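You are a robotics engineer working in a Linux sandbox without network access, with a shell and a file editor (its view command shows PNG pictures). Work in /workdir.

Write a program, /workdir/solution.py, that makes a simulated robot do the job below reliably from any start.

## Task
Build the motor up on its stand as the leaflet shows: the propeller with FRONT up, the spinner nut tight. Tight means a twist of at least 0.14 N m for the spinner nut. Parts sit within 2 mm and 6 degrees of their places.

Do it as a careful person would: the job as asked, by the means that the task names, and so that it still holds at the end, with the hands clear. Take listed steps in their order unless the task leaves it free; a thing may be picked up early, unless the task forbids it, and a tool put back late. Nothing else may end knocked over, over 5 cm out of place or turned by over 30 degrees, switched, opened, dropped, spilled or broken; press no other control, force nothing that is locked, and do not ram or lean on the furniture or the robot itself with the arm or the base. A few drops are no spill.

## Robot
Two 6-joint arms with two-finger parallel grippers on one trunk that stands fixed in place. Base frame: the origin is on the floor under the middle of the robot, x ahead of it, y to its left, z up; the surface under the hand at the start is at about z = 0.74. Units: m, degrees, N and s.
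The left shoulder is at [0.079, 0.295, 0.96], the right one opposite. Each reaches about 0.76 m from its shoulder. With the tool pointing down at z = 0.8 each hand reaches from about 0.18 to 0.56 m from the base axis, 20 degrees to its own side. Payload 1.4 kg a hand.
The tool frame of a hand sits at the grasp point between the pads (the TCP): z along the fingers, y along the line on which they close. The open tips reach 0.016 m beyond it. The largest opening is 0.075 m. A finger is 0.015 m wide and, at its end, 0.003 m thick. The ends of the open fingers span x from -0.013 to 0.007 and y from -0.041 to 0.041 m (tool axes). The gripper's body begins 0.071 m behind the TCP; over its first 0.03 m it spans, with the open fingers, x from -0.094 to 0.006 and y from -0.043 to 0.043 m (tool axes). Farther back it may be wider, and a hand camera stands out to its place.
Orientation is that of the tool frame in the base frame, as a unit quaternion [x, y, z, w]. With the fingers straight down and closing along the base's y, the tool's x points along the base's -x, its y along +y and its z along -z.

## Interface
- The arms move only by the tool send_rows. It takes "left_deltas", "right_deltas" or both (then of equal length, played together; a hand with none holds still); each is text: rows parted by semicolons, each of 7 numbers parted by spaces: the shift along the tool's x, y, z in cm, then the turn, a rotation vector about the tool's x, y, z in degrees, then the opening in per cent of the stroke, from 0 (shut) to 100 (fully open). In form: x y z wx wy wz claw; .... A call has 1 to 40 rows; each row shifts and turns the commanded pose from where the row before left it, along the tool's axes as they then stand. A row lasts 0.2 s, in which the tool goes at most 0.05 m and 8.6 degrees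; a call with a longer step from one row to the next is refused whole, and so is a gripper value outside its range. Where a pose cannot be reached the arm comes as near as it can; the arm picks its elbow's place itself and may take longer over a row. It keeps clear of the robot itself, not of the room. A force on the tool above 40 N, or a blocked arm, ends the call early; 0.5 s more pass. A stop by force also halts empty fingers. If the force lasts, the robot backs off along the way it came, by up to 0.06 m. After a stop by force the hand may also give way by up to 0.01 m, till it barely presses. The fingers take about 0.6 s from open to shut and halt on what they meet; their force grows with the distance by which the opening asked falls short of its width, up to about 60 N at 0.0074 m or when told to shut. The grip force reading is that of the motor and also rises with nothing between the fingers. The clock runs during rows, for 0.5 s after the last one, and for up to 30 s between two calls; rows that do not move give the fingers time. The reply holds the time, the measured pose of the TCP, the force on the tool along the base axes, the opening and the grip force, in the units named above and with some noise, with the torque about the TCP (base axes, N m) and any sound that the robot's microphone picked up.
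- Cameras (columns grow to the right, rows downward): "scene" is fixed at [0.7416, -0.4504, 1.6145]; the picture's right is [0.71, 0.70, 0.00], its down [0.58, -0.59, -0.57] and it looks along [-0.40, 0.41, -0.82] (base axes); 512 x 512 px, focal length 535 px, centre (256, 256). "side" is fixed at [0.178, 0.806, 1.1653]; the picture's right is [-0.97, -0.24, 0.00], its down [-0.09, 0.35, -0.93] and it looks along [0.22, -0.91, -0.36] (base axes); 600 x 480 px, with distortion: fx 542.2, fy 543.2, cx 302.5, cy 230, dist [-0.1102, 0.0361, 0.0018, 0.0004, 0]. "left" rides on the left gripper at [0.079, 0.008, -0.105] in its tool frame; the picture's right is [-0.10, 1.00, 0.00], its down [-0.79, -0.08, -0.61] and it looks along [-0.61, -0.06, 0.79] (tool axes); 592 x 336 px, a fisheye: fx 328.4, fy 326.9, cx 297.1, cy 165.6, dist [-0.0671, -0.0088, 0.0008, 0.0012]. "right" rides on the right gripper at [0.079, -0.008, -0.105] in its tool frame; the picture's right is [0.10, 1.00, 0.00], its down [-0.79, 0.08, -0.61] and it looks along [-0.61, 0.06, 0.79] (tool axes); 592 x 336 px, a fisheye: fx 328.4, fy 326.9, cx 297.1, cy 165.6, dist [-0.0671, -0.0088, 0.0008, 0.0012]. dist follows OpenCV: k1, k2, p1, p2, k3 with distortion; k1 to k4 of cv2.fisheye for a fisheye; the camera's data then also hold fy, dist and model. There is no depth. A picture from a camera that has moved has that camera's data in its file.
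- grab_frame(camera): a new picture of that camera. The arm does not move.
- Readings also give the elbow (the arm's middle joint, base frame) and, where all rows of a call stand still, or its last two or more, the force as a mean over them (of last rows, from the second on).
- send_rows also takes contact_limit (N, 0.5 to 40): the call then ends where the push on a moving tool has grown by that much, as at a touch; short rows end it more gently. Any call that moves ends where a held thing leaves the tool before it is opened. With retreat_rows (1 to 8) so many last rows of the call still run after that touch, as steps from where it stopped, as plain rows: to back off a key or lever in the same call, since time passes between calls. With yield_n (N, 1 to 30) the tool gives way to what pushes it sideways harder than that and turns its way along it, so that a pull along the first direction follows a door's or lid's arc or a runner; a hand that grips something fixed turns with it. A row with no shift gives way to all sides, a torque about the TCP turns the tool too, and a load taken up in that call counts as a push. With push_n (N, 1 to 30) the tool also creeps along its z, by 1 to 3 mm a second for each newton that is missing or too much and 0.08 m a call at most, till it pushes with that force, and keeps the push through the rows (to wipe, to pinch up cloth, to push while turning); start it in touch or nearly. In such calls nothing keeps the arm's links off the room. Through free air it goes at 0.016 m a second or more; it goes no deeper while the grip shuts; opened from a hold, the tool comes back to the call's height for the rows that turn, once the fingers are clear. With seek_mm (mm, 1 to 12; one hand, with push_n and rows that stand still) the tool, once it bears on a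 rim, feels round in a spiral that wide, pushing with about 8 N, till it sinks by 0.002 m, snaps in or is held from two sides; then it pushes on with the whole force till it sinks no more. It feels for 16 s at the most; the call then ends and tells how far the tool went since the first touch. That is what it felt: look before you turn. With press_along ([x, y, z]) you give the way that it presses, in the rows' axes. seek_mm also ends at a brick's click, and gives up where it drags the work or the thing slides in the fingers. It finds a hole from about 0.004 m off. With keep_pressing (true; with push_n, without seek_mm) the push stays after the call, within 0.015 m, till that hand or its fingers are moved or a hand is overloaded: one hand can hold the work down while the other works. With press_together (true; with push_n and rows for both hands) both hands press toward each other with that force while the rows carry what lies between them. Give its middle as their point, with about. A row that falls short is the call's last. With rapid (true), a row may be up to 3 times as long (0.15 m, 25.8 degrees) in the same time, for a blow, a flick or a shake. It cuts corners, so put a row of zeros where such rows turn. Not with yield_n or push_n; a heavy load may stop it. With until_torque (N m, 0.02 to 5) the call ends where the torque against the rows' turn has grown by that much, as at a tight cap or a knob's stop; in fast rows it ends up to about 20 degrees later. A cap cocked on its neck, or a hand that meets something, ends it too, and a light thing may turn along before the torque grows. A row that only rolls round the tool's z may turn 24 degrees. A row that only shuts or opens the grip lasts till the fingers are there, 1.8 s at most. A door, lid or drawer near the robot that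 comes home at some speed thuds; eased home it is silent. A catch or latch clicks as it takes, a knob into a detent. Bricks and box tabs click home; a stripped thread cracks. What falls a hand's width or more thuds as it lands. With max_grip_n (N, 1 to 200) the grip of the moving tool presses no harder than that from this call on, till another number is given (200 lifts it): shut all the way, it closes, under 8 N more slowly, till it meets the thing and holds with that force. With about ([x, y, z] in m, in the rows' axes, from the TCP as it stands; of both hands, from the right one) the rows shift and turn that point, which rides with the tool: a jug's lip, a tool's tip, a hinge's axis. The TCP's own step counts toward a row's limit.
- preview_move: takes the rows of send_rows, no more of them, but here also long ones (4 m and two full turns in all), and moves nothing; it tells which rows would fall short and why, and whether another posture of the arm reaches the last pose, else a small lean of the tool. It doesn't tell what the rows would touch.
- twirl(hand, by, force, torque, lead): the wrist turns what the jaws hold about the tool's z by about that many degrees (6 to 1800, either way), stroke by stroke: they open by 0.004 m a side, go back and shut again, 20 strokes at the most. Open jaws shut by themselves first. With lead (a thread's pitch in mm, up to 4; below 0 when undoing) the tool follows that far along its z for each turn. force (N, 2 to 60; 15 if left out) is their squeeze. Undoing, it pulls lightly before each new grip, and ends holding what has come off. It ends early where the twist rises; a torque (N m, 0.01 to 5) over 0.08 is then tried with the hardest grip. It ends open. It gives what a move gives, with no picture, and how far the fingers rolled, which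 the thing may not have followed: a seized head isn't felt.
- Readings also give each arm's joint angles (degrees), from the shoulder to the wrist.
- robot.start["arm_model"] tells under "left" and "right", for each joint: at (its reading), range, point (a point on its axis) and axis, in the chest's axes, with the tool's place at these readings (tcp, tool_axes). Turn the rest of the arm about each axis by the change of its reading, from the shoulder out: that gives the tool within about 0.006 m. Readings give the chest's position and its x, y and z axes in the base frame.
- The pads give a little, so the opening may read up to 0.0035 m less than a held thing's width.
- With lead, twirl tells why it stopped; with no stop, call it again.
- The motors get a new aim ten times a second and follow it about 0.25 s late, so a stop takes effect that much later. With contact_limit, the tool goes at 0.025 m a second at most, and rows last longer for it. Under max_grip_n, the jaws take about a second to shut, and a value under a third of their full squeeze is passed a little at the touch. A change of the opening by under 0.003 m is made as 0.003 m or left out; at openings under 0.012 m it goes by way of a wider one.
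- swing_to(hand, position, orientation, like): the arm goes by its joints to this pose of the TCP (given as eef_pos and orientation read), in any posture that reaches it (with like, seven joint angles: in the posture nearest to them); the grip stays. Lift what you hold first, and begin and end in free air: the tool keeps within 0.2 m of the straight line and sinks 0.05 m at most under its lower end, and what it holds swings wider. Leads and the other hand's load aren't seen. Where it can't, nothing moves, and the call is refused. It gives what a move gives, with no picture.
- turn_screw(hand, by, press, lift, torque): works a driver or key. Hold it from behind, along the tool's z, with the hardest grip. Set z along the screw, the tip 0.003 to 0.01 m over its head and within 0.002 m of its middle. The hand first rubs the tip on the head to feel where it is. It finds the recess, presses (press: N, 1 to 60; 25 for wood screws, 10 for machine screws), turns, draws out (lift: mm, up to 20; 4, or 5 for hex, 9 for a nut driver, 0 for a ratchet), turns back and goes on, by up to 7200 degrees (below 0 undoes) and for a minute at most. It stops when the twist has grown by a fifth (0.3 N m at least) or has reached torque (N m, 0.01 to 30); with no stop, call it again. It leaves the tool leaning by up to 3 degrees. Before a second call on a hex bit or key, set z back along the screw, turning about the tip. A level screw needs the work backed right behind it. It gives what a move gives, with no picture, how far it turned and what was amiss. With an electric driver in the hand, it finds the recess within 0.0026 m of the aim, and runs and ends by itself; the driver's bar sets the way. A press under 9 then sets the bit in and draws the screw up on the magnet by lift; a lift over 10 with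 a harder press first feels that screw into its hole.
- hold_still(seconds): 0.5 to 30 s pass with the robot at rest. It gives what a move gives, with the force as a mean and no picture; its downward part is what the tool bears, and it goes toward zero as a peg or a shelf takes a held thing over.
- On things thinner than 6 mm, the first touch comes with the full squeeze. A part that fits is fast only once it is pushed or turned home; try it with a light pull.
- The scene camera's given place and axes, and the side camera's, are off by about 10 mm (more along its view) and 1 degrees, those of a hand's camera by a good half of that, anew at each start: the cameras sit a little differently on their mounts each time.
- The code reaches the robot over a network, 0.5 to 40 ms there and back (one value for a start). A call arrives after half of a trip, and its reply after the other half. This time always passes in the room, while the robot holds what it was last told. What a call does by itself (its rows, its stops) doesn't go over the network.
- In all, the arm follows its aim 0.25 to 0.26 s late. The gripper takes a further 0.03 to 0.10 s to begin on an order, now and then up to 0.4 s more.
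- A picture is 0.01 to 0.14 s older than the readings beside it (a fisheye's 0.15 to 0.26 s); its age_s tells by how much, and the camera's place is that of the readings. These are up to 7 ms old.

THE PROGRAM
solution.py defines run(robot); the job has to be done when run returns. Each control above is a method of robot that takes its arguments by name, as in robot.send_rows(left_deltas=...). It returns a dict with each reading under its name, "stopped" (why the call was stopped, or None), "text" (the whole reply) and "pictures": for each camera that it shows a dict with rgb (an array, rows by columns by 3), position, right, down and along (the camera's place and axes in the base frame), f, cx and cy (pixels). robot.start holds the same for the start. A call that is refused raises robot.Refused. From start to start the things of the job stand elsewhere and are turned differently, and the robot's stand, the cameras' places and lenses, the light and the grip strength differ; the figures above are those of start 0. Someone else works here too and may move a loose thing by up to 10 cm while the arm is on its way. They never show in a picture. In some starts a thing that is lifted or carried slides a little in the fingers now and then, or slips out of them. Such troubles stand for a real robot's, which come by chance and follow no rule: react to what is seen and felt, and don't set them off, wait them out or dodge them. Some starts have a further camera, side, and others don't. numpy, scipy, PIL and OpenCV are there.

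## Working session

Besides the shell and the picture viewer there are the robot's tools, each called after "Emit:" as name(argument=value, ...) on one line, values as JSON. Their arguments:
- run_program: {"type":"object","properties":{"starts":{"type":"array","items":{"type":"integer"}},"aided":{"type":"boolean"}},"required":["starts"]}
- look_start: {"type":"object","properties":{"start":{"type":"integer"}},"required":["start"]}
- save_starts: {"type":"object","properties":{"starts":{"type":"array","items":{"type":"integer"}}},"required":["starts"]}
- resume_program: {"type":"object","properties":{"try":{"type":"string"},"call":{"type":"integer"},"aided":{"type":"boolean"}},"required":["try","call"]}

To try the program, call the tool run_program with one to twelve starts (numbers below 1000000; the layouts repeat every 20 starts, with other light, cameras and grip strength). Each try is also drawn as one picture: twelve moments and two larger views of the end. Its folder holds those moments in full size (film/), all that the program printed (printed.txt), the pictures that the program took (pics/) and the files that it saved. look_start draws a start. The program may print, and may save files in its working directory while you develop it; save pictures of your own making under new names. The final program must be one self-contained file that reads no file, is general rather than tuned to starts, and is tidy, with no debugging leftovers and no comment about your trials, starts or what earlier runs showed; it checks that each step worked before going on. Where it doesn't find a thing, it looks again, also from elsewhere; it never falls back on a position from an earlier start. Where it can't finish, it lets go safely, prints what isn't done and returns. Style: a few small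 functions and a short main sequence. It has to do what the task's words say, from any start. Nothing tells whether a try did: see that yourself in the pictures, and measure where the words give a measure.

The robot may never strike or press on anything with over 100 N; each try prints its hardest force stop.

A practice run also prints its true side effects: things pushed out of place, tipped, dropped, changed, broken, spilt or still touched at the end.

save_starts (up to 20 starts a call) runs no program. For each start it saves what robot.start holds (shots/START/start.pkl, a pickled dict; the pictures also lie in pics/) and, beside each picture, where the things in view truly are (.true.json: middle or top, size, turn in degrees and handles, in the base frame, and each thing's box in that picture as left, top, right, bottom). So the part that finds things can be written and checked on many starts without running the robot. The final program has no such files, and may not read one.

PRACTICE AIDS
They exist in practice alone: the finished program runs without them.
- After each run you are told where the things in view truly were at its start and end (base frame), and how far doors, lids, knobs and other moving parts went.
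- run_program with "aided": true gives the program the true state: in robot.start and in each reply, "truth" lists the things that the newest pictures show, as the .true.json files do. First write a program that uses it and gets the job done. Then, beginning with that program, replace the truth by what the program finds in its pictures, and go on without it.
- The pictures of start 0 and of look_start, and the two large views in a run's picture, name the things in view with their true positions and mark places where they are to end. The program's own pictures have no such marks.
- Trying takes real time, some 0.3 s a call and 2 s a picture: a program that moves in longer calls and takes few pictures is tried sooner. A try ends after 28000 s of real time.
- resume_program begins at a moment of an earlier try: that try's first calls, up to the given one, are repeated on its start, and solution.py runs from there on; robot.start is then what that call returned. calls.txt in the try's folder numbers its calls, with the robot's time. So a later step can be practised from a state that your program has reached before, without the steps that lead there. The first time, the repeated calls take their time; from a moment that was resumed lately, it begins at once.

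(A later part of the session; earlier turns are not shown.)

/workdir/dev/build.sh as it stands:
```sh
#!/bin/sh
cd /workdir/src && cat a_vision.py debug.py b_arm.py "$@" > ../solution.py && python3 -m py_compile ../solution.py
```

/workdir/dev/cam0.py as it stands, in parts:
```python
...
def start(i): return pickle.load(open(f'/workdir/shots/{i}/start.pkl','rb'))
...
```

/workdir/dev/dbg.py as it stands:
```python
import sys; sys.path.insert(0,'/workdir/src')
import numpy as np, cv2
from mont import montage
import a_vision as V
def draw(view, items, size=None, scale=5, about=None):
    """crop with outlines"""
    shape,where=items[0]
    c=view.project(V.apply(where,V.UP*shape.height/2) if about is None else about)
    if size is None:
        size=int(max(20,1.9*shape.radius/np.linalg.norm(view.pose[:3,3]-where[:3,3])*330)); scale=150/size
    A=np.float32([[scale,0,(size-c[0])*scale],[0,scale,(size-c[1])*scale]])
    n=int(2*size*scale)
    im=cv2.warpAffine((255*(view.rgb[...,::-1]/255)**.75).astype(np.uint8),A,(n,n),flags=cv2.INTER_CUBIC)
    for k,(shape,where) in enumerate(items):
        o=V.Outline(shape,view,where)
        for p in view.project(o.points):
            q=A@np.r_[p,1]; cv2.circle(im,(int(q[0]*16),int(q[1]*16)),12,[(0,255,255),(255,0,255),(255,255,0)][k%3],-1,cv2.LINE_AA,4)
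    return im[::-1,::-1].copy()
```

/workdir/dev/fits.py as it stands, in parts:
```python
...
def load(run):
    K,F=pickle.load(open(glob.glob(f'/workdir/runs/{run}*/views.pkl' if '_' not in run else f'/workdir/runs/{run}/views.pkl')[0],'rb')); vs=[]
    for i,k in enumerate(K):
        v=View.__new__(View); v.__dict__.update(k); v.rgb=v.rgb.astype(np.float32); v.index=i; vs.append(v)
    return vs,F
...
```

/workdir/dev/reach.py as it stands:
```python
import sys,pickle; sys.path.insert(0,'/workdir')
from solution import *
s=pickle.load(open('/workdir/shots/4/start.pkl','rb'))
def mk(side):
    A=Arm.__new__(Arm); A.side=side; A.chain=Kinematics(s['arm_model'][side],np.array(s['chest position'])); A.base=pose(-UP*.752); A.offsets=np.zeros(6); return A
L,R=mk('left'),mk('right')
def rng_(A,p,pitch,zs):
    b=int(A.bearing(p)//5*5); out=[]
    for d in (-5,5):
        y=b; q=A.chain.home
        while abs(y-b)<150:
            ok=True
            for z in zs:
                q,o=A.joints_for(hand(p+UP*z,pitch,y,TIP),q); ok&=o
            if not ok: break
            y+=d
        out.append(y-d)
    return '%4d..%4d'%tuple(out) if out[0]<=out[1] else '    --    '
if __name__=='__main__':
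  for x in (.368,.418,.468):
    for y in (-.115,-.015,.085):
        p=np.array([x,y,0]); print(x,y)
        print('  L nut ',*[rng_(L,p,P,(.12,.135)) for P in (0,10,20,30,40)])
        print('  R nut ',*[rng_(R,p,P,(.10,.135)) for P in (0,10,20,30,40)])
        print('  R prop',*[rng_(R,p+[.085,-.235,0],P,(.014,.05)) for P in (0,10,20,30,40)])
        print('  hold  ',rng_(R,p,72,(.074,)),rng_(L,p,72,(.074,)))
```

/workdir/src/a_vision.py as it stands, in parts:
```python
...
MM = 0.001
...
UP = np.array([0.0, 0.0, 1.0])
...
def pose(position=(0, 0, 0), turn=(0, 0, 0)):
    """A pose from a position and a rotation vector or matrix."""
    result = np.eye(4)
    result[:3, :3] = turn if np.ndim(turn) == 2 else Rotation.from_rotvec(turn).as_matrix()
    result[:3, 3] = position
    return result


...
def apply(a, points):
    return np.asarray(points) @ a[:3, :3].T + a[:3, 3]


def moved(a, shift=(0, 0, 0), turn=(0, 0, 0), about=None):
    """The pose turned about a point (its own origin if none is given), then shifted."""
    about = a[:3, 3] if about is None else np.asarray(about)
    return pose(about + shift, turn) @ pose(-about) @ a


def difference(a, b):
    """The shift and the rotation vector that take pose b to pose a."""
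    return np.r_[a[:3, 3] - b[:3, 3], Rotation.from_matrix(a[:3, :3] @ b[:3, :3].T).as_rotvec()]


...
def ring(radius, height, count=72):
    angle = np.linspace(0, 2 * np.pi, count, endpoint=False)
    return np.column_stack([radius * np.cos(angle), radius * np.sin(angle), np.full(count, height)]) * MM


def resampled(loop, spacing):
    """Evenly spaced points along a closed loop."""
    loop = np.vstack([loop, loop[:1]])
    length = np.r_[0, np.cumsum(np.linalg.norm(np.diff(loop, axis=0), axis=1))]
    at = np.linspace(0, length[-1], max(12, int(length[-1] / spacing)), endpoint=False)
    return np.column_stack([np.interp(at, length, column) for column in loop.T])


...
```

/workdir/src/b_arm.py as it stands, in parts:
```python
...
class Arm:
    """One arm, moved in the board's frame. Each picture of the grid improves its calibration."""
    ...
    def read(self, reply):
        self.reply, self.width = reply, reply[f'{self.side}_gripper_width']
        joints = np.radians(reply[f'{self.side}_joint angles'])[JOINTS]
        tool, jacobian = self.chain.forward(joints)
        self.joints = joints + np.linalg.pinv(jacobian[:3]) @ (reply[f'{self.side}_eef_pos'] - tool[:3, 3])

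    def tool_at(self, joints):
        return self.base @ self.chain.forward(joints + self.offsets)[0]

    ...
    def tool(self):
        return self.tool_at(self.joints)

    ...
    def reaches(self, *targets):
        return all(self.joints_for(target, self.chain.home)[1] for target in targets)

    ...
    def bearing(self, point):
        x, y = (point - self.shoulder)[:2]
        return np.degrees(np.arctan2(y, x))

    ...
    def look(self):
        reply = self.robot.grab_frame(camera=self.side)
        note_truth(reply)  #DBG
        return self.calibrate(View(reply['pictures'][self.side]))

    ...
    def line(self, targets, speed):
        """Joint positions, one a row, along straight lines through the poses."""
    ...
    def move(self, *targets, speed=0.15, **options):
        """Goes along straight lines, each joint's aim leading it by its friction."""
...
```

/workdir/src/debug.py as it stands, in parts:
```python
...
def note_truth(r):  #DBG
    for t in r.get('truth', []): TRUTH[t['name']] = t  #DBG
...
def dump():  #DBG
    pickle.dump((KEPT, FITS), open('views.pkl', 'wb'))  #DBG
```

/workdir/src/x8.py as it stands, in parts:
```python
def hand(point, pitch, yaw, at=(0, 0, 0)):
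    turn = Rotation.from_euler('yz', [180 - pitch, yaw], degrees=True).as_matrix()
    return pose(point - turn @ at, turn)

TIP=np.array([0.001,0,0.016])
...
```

View /workdir/runs/017_start4/film.png

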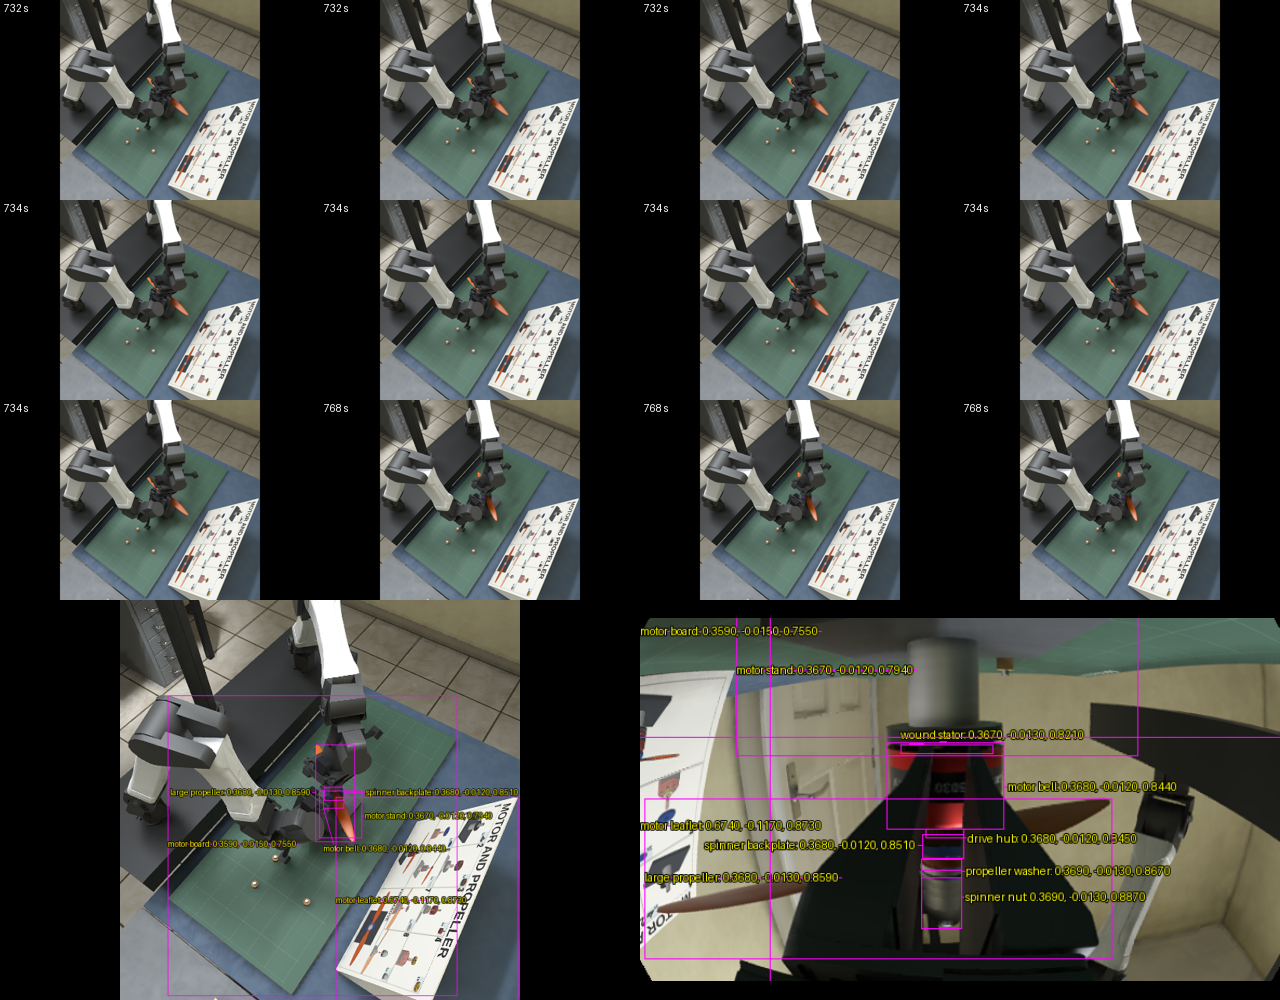

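View /workdir/view/a.png

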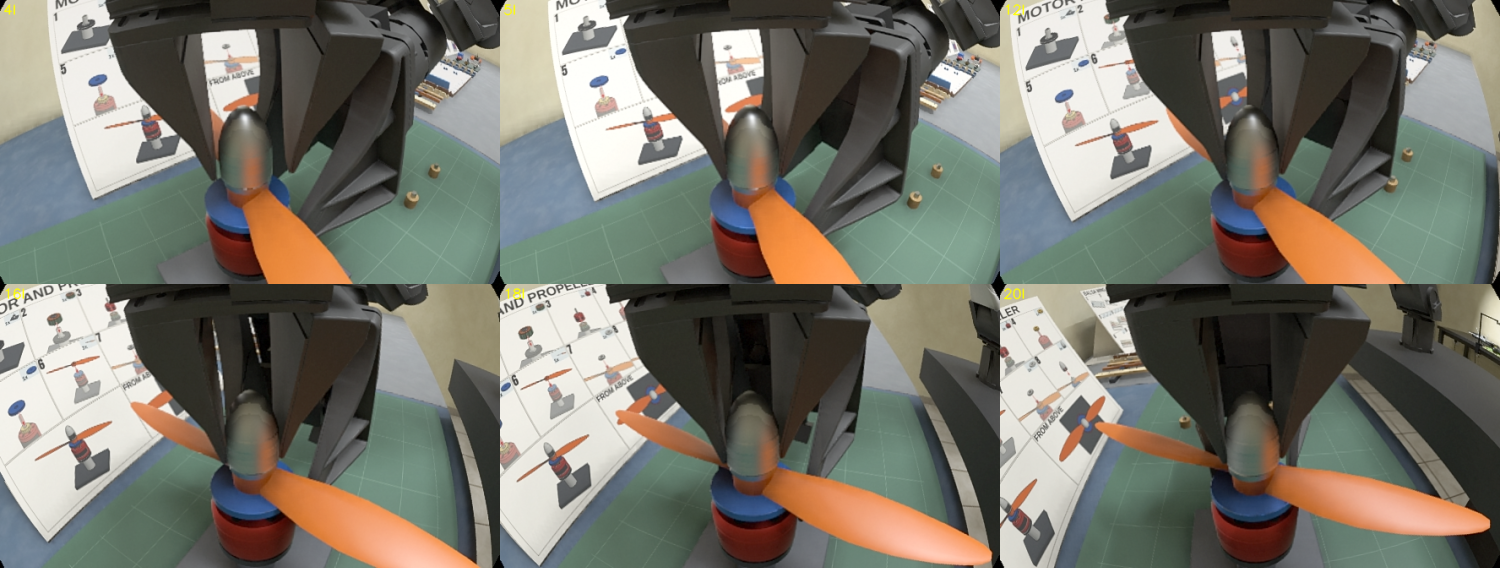

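```bash
cd /workdir && cat > dev/t5.py <<'E'
import sys; sys.path.insert(0,'/workdir/dev')
from reach import *
from scipy.spatial.distance import cdist
print(np.degrees(L.chain.limits).T, np.degrees(L.chain.home))
print(L.chain.points, L.chain.axes, L.chain.tool[:3,3])
def hand_points(opening):
    edge=resampled(np.array([(7,3,16),(-6,3,16),(-38,14,-29),(-60,21,-45),(-98,25,-57),(-98,25,-90),(7,25,-90),(7,25,-55),(7,13.5,-25)])*MM,5*MM)
    f=np.vstack([edge*[1,k,1]+[0,opening/2,0] for k in (0,.5,1)])
    cam=np.array([(88+x,y,-117+z) for x in (-18,0,18) for y in (-24,0,24) for z in (-18,0,18)])*MM
    rod=np.array([(x,0,-117) for x in range(0,80,8)])*MM
    wr=np.vstack([ring(35,z,16)+[-.044,0,0] for z in range(-90,-200,-15)])
    return np.vstack([f,f*[1,-1,1],cam,rod,wr])
def path(A,targets):
    A.aim=A.chain.home; p=A.line(targets,.2); ok=[np.abs(difference(A.tool_at(p[-1]),targets[-1])).max()<1e-3]
    return np.degrees(p[-1]).round(), ok, np.degrees(np.abs(np.diff(p,axis=0)).max()).round()
for x in (.368,.468):
  for y in (-.115,-.015,.085):
    p=np.array([x,y,0]); print(x,y)
    for A,s in ((R,-1),(L,1)):
        Y=np.array([0,s,0.])
        print('  ',A.side,*path(A,[hand(p+Y*.1+UP*.17,0,0,TIP),hand(p+Y*.1+UP*.17,-20,90*s,TIP),hand(p+Y*.06+UP*.1,-63,90*s,TIP),hand(p-Y*.008+UP*.074,-63,90*s,TIP)]), '| turn',*[rng_(A,p,P,(.12,.135)) for P in (0,10,20,30,40)])
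for hp in (-55,-60,-65,-70):
  H=apply(hand(np.array([0,.008,.072]),hp,-90,TIP),hand_points(.05)); print(hp,'lowest',H[:,2].min())
  for P in (0,10,20,30,40):
    print('  ',P,[int(1e3*cdist(H,apply(hand(UP*.122,P,y,TIP),hand_points(.036))).min()) for y in range(-150,91,15)])
E
python3 dev/t5.py
```

```text
[[-145.  -85.   32.  -85.    5. -115.]
 [ 170.  115.  172.   85.  175.  115.]] [ 10.07   4.96 100.06  74.92  89.49  10.1 ]
[[0.06 0.3  0.92]
 [0.08 0.3  0.96]
 [0.1  0.29 1.22]
 [0.35 0.25 1.22]
 [0.39 0.24 1.14]
 [0.35 0.25 1.11]] [[ 0.    0.   -1.  ]
 [ 0.17  0.98  0.  ]
 [ 0.17  0.98  0.  ]
 [ 0.17  0.98  0.  ]
 [ 0.98 -0.17  0.  ]
 [ 0.    0.01  1.  ]] [0.31 0.25 0.98]
0.368 -0.115
   right [  2.  39. 127.  10.  27.  94.] [np.True_] 17.0 | turn  -90.. 150  -85.. 145  -75.. 140  -70.. 135  -65.. 125
   left [ 33.  52.  96.  10.  35. 115.] [np.False_] 13.0 | turn     --         --     -110..   5 -125..  20 -130..  20
0.368 -0.015
   right [ 18.  40. 124.  -7.  31. 115.] [np.False_] 10.0 | turn  -75.. 160  -70.. 155  -65.. 150  -60.. 145  -50.. 135
   left [ 22.  42. 118.  -3.  32. 115.] [np.False_] 9.0 | turn -165..  70 -160..  70 -155..  65 -145..  50 -135..  45
0.368 0.085
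   right [ 30.  48. 103.   6.  34. 115.] [np.False_] 13.0 | turn     --      -20.. 125  -30.. 135  -30.. 135  -30.. 130
   left [  7.  38. 130.  -2.  28. 106.] [np.True_] 17.0 | turn -155..  85 -150..  80 -145..  75 -135..  65 -130..  60
0.468 -0.115
   right [ 1. 52. 97. 28. 27. 93.] [np.True_] 13.0 | turn     --      -90.. 140  -80.. 130  -70.. 120  -65.. 115
   left [ 28.  66.  66.  25.  34. 115.] [np.False_] 15.0 | turn     --         --         --      -65.. -25  -95..   5
0.468 -0.015
   right [ 15.  52.  98.   8.  30. 115.] [np.False_] 12.0 | turn     --         --      -45.. 115  -45.. 115  -45.. 115
   left [ 18.  54.  93.  11.  31. 115.] [np.False_] 15.0 | turn     --         --      -95..  20 -110..  35 -115..  35
0.468 0.085
   right [ 25.  61.  76.  20.  33. 115.] [np.False_] 13.0 | turn     --         --         --        0..  85  -15.. 100
   left [  6.  51. 100.  18.  28. 102.] [np.True_] 16.0 | turn     --     -140..  85 -125..  70 -120..  65 -115..  60
-55 lowest 0.03320079495933351
   0 [3, 2, 2, 2, 4, 2, 2, 2, 3, 4, 5, 4, 5, 2, 5, 9, 7]
   10 [5, 2, 2, 1, 5, 1, 2, 2, 5, 2, 2, 3, 3, 2, 4, 3, 3]
   20 [4, 2, 5, 3, 6, 3, 5, 2, 4, 2, 3, 1, 2, 3, 2, 1, 1]
   30 [6, 3, 4, 4, 8, 4, 4, 3, 6, 2, 3, 3, 3, 2, 1, 3, 2]
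   40 [5, 0, 1, 1, 9, 1, 1, 0, 5, 4, 2, 2, 2, 2, 3, 0, 3]
-60 lowest 0.023236037245908052
   0 [3, 4, 0, 3, 4, 3, 0, 4, 3, 3, 7, 6, 7, 4, 10, 6, 1]
   10 [2, 3, 2, 2, 7, 2, 2, 3, 2, 7, 4, 8, 4, 5, 3, 5, 6]
   20 [1, 4, 2, 2, 6, 2, 2, 4, 1, 4, 6, 2, 3, 4, 2, 4, 3]
   30 [3, 5, 2, 5, 6, 5, 2, 5, 3, 3, 9, 4, 0, 3, 2, 1, 3]
   40 [5, 6, 5, 14, 20, 14, 5, 6, 5, 5, 7, 3, 3, 4, 1, 1, 1]
-65 lowest 0.01364240273352689
   0 [6, 2, 1, 1, 4, 1, 1, 2, 6, 12, 10, 10, 13, 15, 6, 6, 6]
   10 [5, 4, 2, 2, 5, 2, 2, 4, 5, 17, 9, 11, 3, 11, 8, 7, 8]
   20 [7, 2, 5, 1, 6, 1, 5, 2, 7, 12, 13, 4, 6, 7, 6, 2, 3]
   30 [6, 5, 6, 10, 15, 10, 6, 5, 6, 4, 13, 6, 2, 2, 0, 4, 5]
   40 [12, 14, 18, 26, 33, 26, 18, 14, 12, 10, 15, 10, 4, 2, 3, 1, 1]
-70 lowest 0.004492904773624351
   0 [15, 8, 3, 4, 6, 4, 3, 8, 15, 22, 21, 21, 25, 27, 17, 15, 16]
   10 [9, 8, 2, 5, 6, 5, 2, 8, 9, 24, 21, 19, 16, 20, 9, 5, 7]
   20 [3, 5, 5, 4, 10, 4, 5, 5, 3, 16, 25, 12, 13, 6, 7, 4, 1]
   30 [16, 14, 17, 21, 28, 21, 17, 14, 16, 18, 24, 16, 4, 6, 2, 3, 4]
   40 [24, 27, 31, 34, 36, 34, 31, 27, 24, 23, 26, 18, 4, 2, 3, 0, 3]
```

```bash
cd /workdir && cat > dev/t6.py <<'E'
exec(open('dev/t5.py').read().split('for x in (.368')[0])
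for hp,z,d in ((72,.074,0),(72,.074,.005),(70,.070,.005),(68,.066,.005),(74,.078,.005)):
  H=apply(hand(np.array([0,d,z]),hp,90,TIP),hand_points(.05)); b=H[(H[:,2]>.101)&(H[:,2]<.115)]; print(hp,z,d,'lowest',H[:,2].min().round(4),'blade',b[:,1].max().round(4))
  for P in (20,30,35,40):
    print('  ',P,[int(1e3*cdist(H,apply(hand(UP*.122,P,y,TIP),hand_points(.036))).min()) for y in range(-150,31,15)])
for x in (.368,.418,.468):
  for y in (-.115,-.065,-.015,.085):
    p=np.array([x,y,0]); print(x,y,end=' ')
    for A,s in ((R,-1),(L,1)):
        Y=np.array([0,s,0.])
        print('  ',A.side,*path(A,[hand(p+Y*.1+UP*.17,0,0,TIP),hand(p+Y*.1+UP*.17,20,-90*s,TIP),hand(p+Y*.06+UP*.1,70,-90*s,TIP),hand(p-Y*.005+UP*.07,70,-90*s,TIP)]),end=' ')
    print()
E
python3 dev/t6.py | tail -37; python3 dev/fits.py 011 all
```

```text
72 0.074 0 lowest 0.0097 blade -0.0139
   20 [10, 14, 8, 2, 7, 2, 8, 14, 10, 4, 1, 3, 9]
   30 [13, 11, 7, 14, 21, 14, 7, 11, 13, 8, 1, 2, 2]
   35 [13, 10, 12, 18, 22, 18, 12, 10, 13, 11, 2, 2, 2]
   40 [12, 12, 16, 18, 22, 18, 16, 12, 12, 12, 2, 1, 1]
72 0.074 0.005 lowest 0.0097 blade -0.0089
   20 [7, 10, 8, 2, 3, 2, 8, 10, 7, 2, 2, 1, 7]
   30 [10, 10, 3, 10, 16, 10, 3, 10, 10, 4, 1, 1, 2]
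   35 [9, 7, 8, 14, 18, 14, 8, 7, 9, 6, 2, 1, 0]
   40 [9, 7, 12, 14, 18, 14, 12, 7, 9, 7, 0, 2, 1]
70 0.07 0.005 lowest 0.0107 blade -0.0107
   20 [7, 11, 8, 1, 2, 1, 8, 11, 7, 2, 3, 2, 7]
   30 [10, 10, 3, 7, 14, 7, 3, 10, 10, 0, 0, 1, 3]
   35 [10, 7, 5, 13, 18, 13, 5, 7, 10, 3, 0, 2, 0]
   40 [10, 5, 11, 15, 19, 15, 11, 5, 10, 5, 2, 1, 2]
68 0.066 0.005 lowest 0.0117 blade -0.0123
   20 [5, 11, 8, 0, 1, 0, 8, 11, 5, 3, 1, 2, 7]
   30 [9, 11, 2, 5, 11, 5, 2, 11, 9, 3, 2, 1, 3]
   35 [9, 7, 3, 10, 17, 10, 3, 7, 9, 2, 2, 2, 2]
   40 [9, 3, 7, 14, 19, 14, 7, 3, 9, 2, 2, 1, 0]
74 0.078 0.005 lowest 0.0088 blade -0.0068
   20 [8, 10, 8, 2, 5, 2, 8, 10, 8, 3, 2, 1, 8]
   30 [9, 9, 5, 12, 16, 12, 5, 9, 9, 7, 1, 2, 2]
   35 [9, 9, 10, 13, 17, 13, 10, 9, 9, 9, 0, 2, 0]
   40 [9, 9, 11, 14, 17, 14, 11, 9, 9, 8, 3, 2, 2]
0.368 -0.115    right [  6.  26. 130.   7.  21. -72.] [np.True_] 22.0    left [ 41.  40. 117. -37.  45. -22.] [np.True_] 14.0 
0.368 -0.065    right [ 15.  26. 134. -16.  25. -51.] [np.True_] 21.0    left [ 35.  35. 125. -37.  40. -26.] [np.True_] 14.0 
0.368 -0.015    right [ 24.  29. 133. -30.  30. -38.] [np.True_] 15.0    left [ 28.  31. 131. -34.  34. -33.] [np.True_] 13.0 
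0.368 0.085    right [ 37.  37. 122. -38.  42. -24.] [np.True_] 14.0    left [ 12.  26. 133.  -8.  23. -59.] [np.True_] 22.0 
0.418 -0.115    right [  5.  34. 116.  16.  21. -75.] [np.True_] 19.0    left [ 36.  45. 105. -28.  41. -25.] [np.True_] 14.0 
0.418 -0.065    right [ 13.  33. 120.  -5.  24. -56.] [np.True_] 18.0    left [ 31.  41. 112. -28.  36. -30.] [np.True_] 13.0 
0.418 -0.015    right [ 21.  35. 120. -19.  28. -42.] [np.True_] 14.0    left [ 25.  37. 118. -24.  31. -37.] [np.True_] 13.0 
0.418 0.085    right [ 33.  42. 110. -28.  38. -28.] [np.True_] 14.0    left [ 10.  33. 119.   2.  22. -62.] [np.True_] 19.0 
0.468 -0.115    right [  5.  42. 101.  25.  21. -76.] [np.True_] 17.0    left [ 33.  52.  91. -18.  38. -28.] [np.True_] 15.0 
0.468 -0.065    right [ 12.  41. 105.   5.  23. -59.] [np.True_] 17.0    left [ 28.  47.  98. -17.  34. -33.] [np.True_] 15.0 
0.468 -0.015    right [ 18.  42. 105.  -8.  27. -46.] [np.True_] 13.0    left [ 22.  44. 103. -13.  29. -40.] [np.True_] 15.0 
0.468 0.085    right [ 30.  49.  95. -18.  35. -31.] [np.True_] 13.0    left [  9.  41. 104.  12.  22. -65.] [np.True_] 17.0 
```

View /workdir/view/a.png

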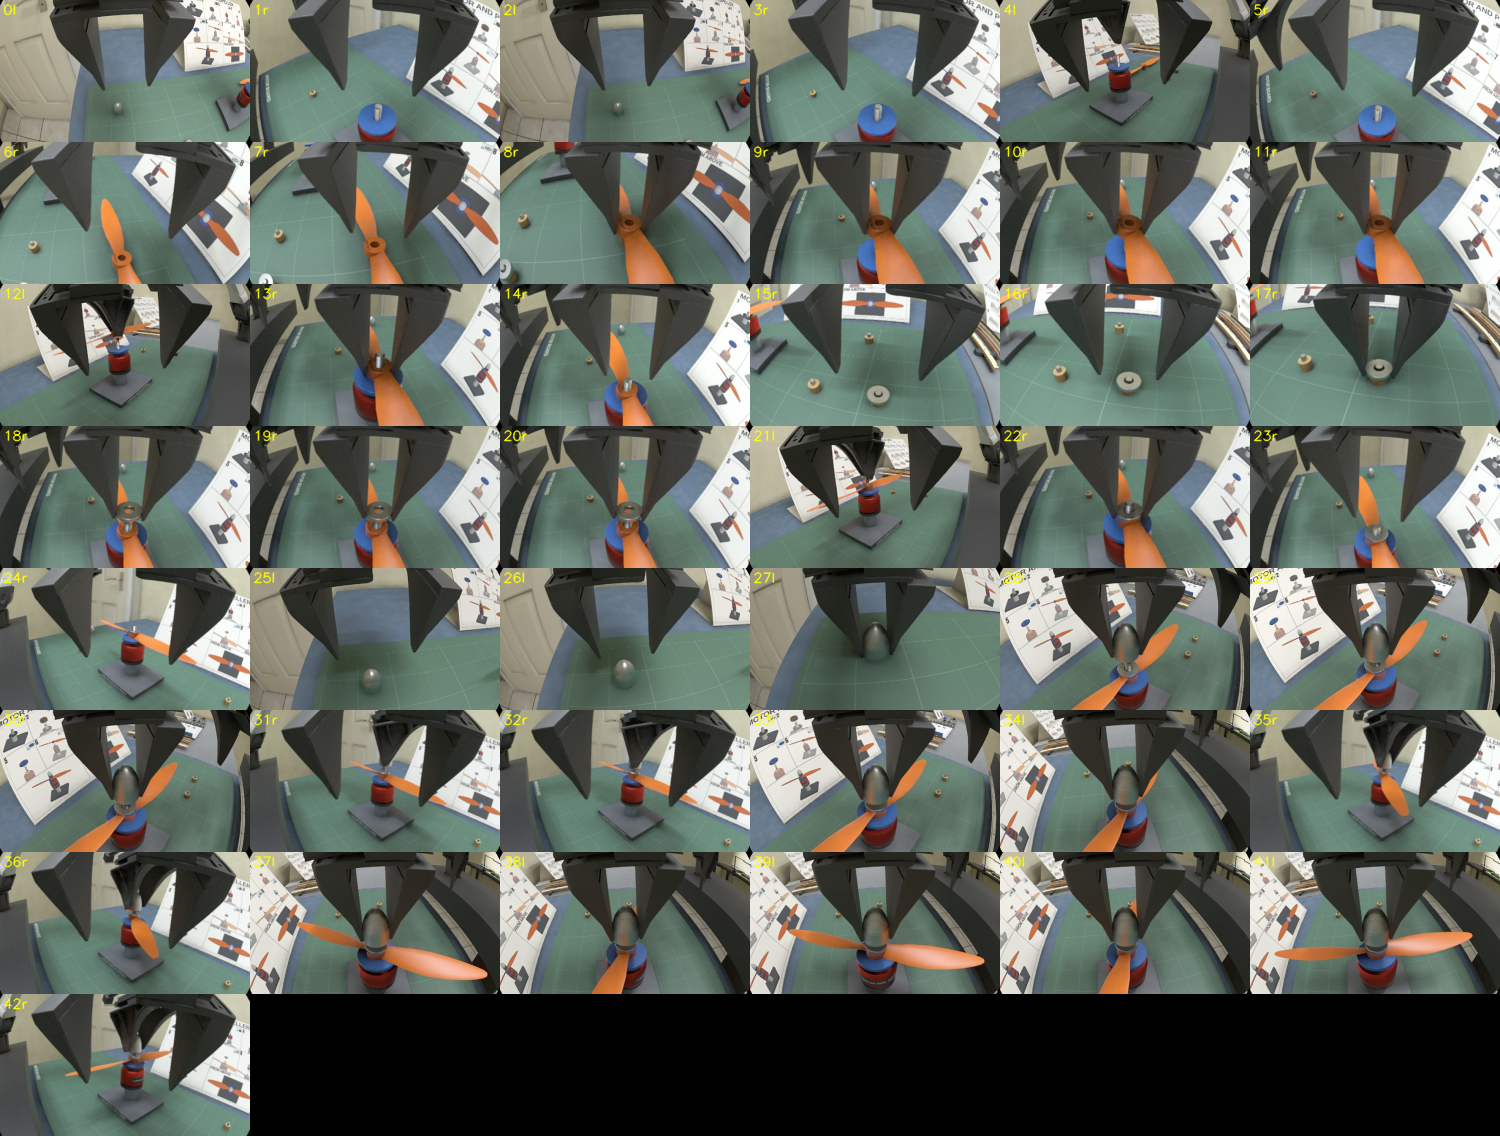

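```bash
cd /workdir && cat > dev/t7.py <<'E'
exec(open('dev/t5.py').read().split('for x in (.368')[0])
for x in (.368,.468):
  for y in (-.115,-.065,-.015,.085):
    p=np.array([x,y,0]); print(x,y,end=' ')
    for yaw in (100,110,120):
        Y=-np.array([np.cos(np.radians(yaw)),np.sin(np.radians(yaw)),0.])
        print('  ',*path(R,[hand(p+Y*.1+UP*.17,20,40,TIP),hand(p+Y*.1+UP*.15,40,yaw,TIP),hand(p+Y*.06+UP*.09,70,yaw,TIP),hand(p-Y*.005+UP*.07,70,yaw,TIP)]),end=' ')
    print()
for p,P in (((.32,.34),0),((.48,.34),15),((.46,.1),20),((.32,.1),0)):
    p=np.r_[p,.19]; print([L.reaches(hand(p,q,L.bearing(p),TIP)) for q in (-10,0,5,10,15,20,25,30)])
E
python3 dev/t7.py | tail -12
cat > src/x9.py <<'E'


TIP=np.array([0.001,0,0.016])
def hand(point, pitch, yaw):
    turn = Rotation.from_euler('yz', [180 - pitch, yaw], degrees=True).as_matrix()
    return pose(point - turn @ TIP, turn)

def run(robot):
    try:
        note_truth(robot.start)
        L, R = Arm(robot, 'left'), Arm(robot, 'right')
        def go(A,s,x,y):
            p=np.array([x,y*s,.19]); T=next(T for T in (hand(p,P,A.bearing(p)) for P in range(0,60,5)) if A.reaches(T,moved(T,UP*.01)))
            A.move(T); A.look()
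        for A,s in ((L,1),(R,-1)): go(A,s,.33,.34)
        for A,s in ((L,1),(R,-1)):
            for x,y in ((.33,.1),(.46,.1),(.47,.34)): go(A,s,x,y)
    finally:
        dump()
E
dev/build.sh x9.py; python3 - <<'E'
import pickle,numpy as np
np.set_printoptions(precision=3,suppress=True)
for i in range(20):
    s=pickle.load(open(f'/workdir/shots/{i}/start.pkl','rb')); print(i,s['left_eef_pos'],s['right_eef_pos'],s['chest position'])
E
```

```text
0.368 -0.115    [   6.   35.  114.   42.   20. -101.] [np.True_] 11.0    [   8.   41.  103.   60.   24. -115.] [np.False_] 9.0    [  10.   42.   98.   64.   29. -115.] [np.False_] 9.0 
0.368 -0.065    [ 14.  32. 119.  17.  20. -77.] [np.True_] 19.0    [  15.   41.  102.   52.   21. -106.] [np.True_] 8.0    [  16.   46.   92.   65.   25. -115.] [np.False_] 8.0 
0.368 -0.015    [ 22.  32. 121.  -4.  23. -58.] [np.True_] 18.0    [ 22.  40. 104.  31.  20. -85.] [np.True_] 17.0    [  22.   51.   84.   66.   22. -113.] [np.True_] 7.0 
0.368 0.085    [ 35.  39. 113. -22.  32. -36.] [np.True_] 12.0    [ 34.  43. 101.   2.  24. -54.] [np.True_] 14.0    [ 34.  52.  81.  37.  20. -80.] [np.True_] 16.0 
0.468 -0.115    [   5.   53.   79.   62.   21. -105.] [np.True_] 9.0    [   6.   60.   66.   78.   25. -115.] [np.False_] 10.0    [   8.   62.   58.   84.   30. -115.] [np.False_] 10.0 
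0.468 -0.065    [ 11.  50.  85.  42.  20. -86.] [np.True_] 16.0    [  11.   64.   58.   80.   22. -114.] [np.True_] 9.0    [  13.   66.   51.   85.   26. -115.] [np.False_] 12.0 
0.468 -0.015    [ 17.  49.  88.  24.  21. -69.] [np.True_] 16.0    [ 17.  62.  61.  64.  20. -98.] [np.True_] 10.0    [  18.   80.   32.   85.   23. -115.] [np.False_] 11.0 
0.468 0.085    [ 29.  54.  83.   3.  27. -46.] [np.True_] 10.0    [ 28.  63.  60.  36.  21. -68.] [np.True_] 15.0    [ 28.  75.  32.  70.  20. -89.] [np.False_] 10.0 
[True, True, True, True, True, True, True, True]
[False, False, True, True, True, True, True, True]
[False, False, False, True, True, True, True, True]
[False, True, True, True, True, True, True, True]
0 [0.3336, 0.2109, 0.9776] [0.2602, -0.0846, 1.0037] [-0.0, -0.0, 0.9599]
1 [0.2937, 0.1608, 0.9774] [0.2829, -0.4313, 0.9745] [0.0002, -0.0001, 0.96]
2 [0.2861, 0.1708, 1.0135] [0.2613, -0.0812, 1.0277] [0.0, 0.0001, 0.9602]
3 [0.2386, 0.4941, 0.9762] [0.3164, -0.1089, 0.9781] [-0.0, 0.0, 0.96]
4 [0.3064, 0.247, 0.9773] [0.2695, -0.0489, 0.9775] [0.0001, 0.0001, 0.9601]
5 [0.2976, 0.1534, 1.0303] [0.2616, -0.0763, 1.0192] [-0.0001, 0.0, 0.9597]
6 [0.2394, 0.4913, 1.0042] [0.2654, -0.0678, 0.9778] [0.0002, -0.0, 0.96]
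7 [0.2705, 0.4519, 1.0126] [0.2995, -0.1389, 0.9781] [-0.0001, 0.0, 0.9599]
8 [0.3292, 0.2939, 0.9773] [0.2726, 0.0047, 0.9788] [-0.0, 0.0002, 0.9601]
9 [0.3169, 0.2287, 0.9767] [0.3136, -0.1107, 0.9778] [0.0002, -0.0001, 0.96]
10 [0.2905, 0.3498, 0.9776] [0.2712, -0.0204, 0.9779] [-0.0001, -0.0001, 0.9601]
11 [0.294, 0.26, 0.9768] [0.3073, -0.3754, 0.9737] [0.0, -0.0001, 0.9599]
12 [0.3013, 0.1411, 0.9782] [0.3128, -0.1121, 0.9784] [0.0001, -0.0001, 0.96]
13 [0.2939, 0.264, 1.0061] [0.2679, -0.0437, 0.9782] [-0.0, 0.0001, 0.9601]
14 [0.3209, 0.234, 1.025] [0.3197, -0.1003, 0.9774] [0.0001, -0.0001, 0.96]
15 [0.2134, 0.5046, 1.0278] [0.2954, -0.4076, 0.9738] [0.0, 0.0001, 0.9601]
16 [0.3212, 0.2872, 0.9778] [0.3088, -0.3708, 0.9741] [0.0, -0.0, 0.9601]
17 [0.3663, 0.2101, 0.9776] [0.267, -0.4611, 0.9759] [-0.0001, 0.0, 0.9601]
18 [0.3136, 0.2396, 0.9772] [0.2698, -0.0362, 1.0027] [-0.0, 0.0001, 0.9599]
19 [0.2871, 0.1693, 1.0253] [0.3051, -0.1317, 0.9779] [0.0, -0.0, 0.96]
```

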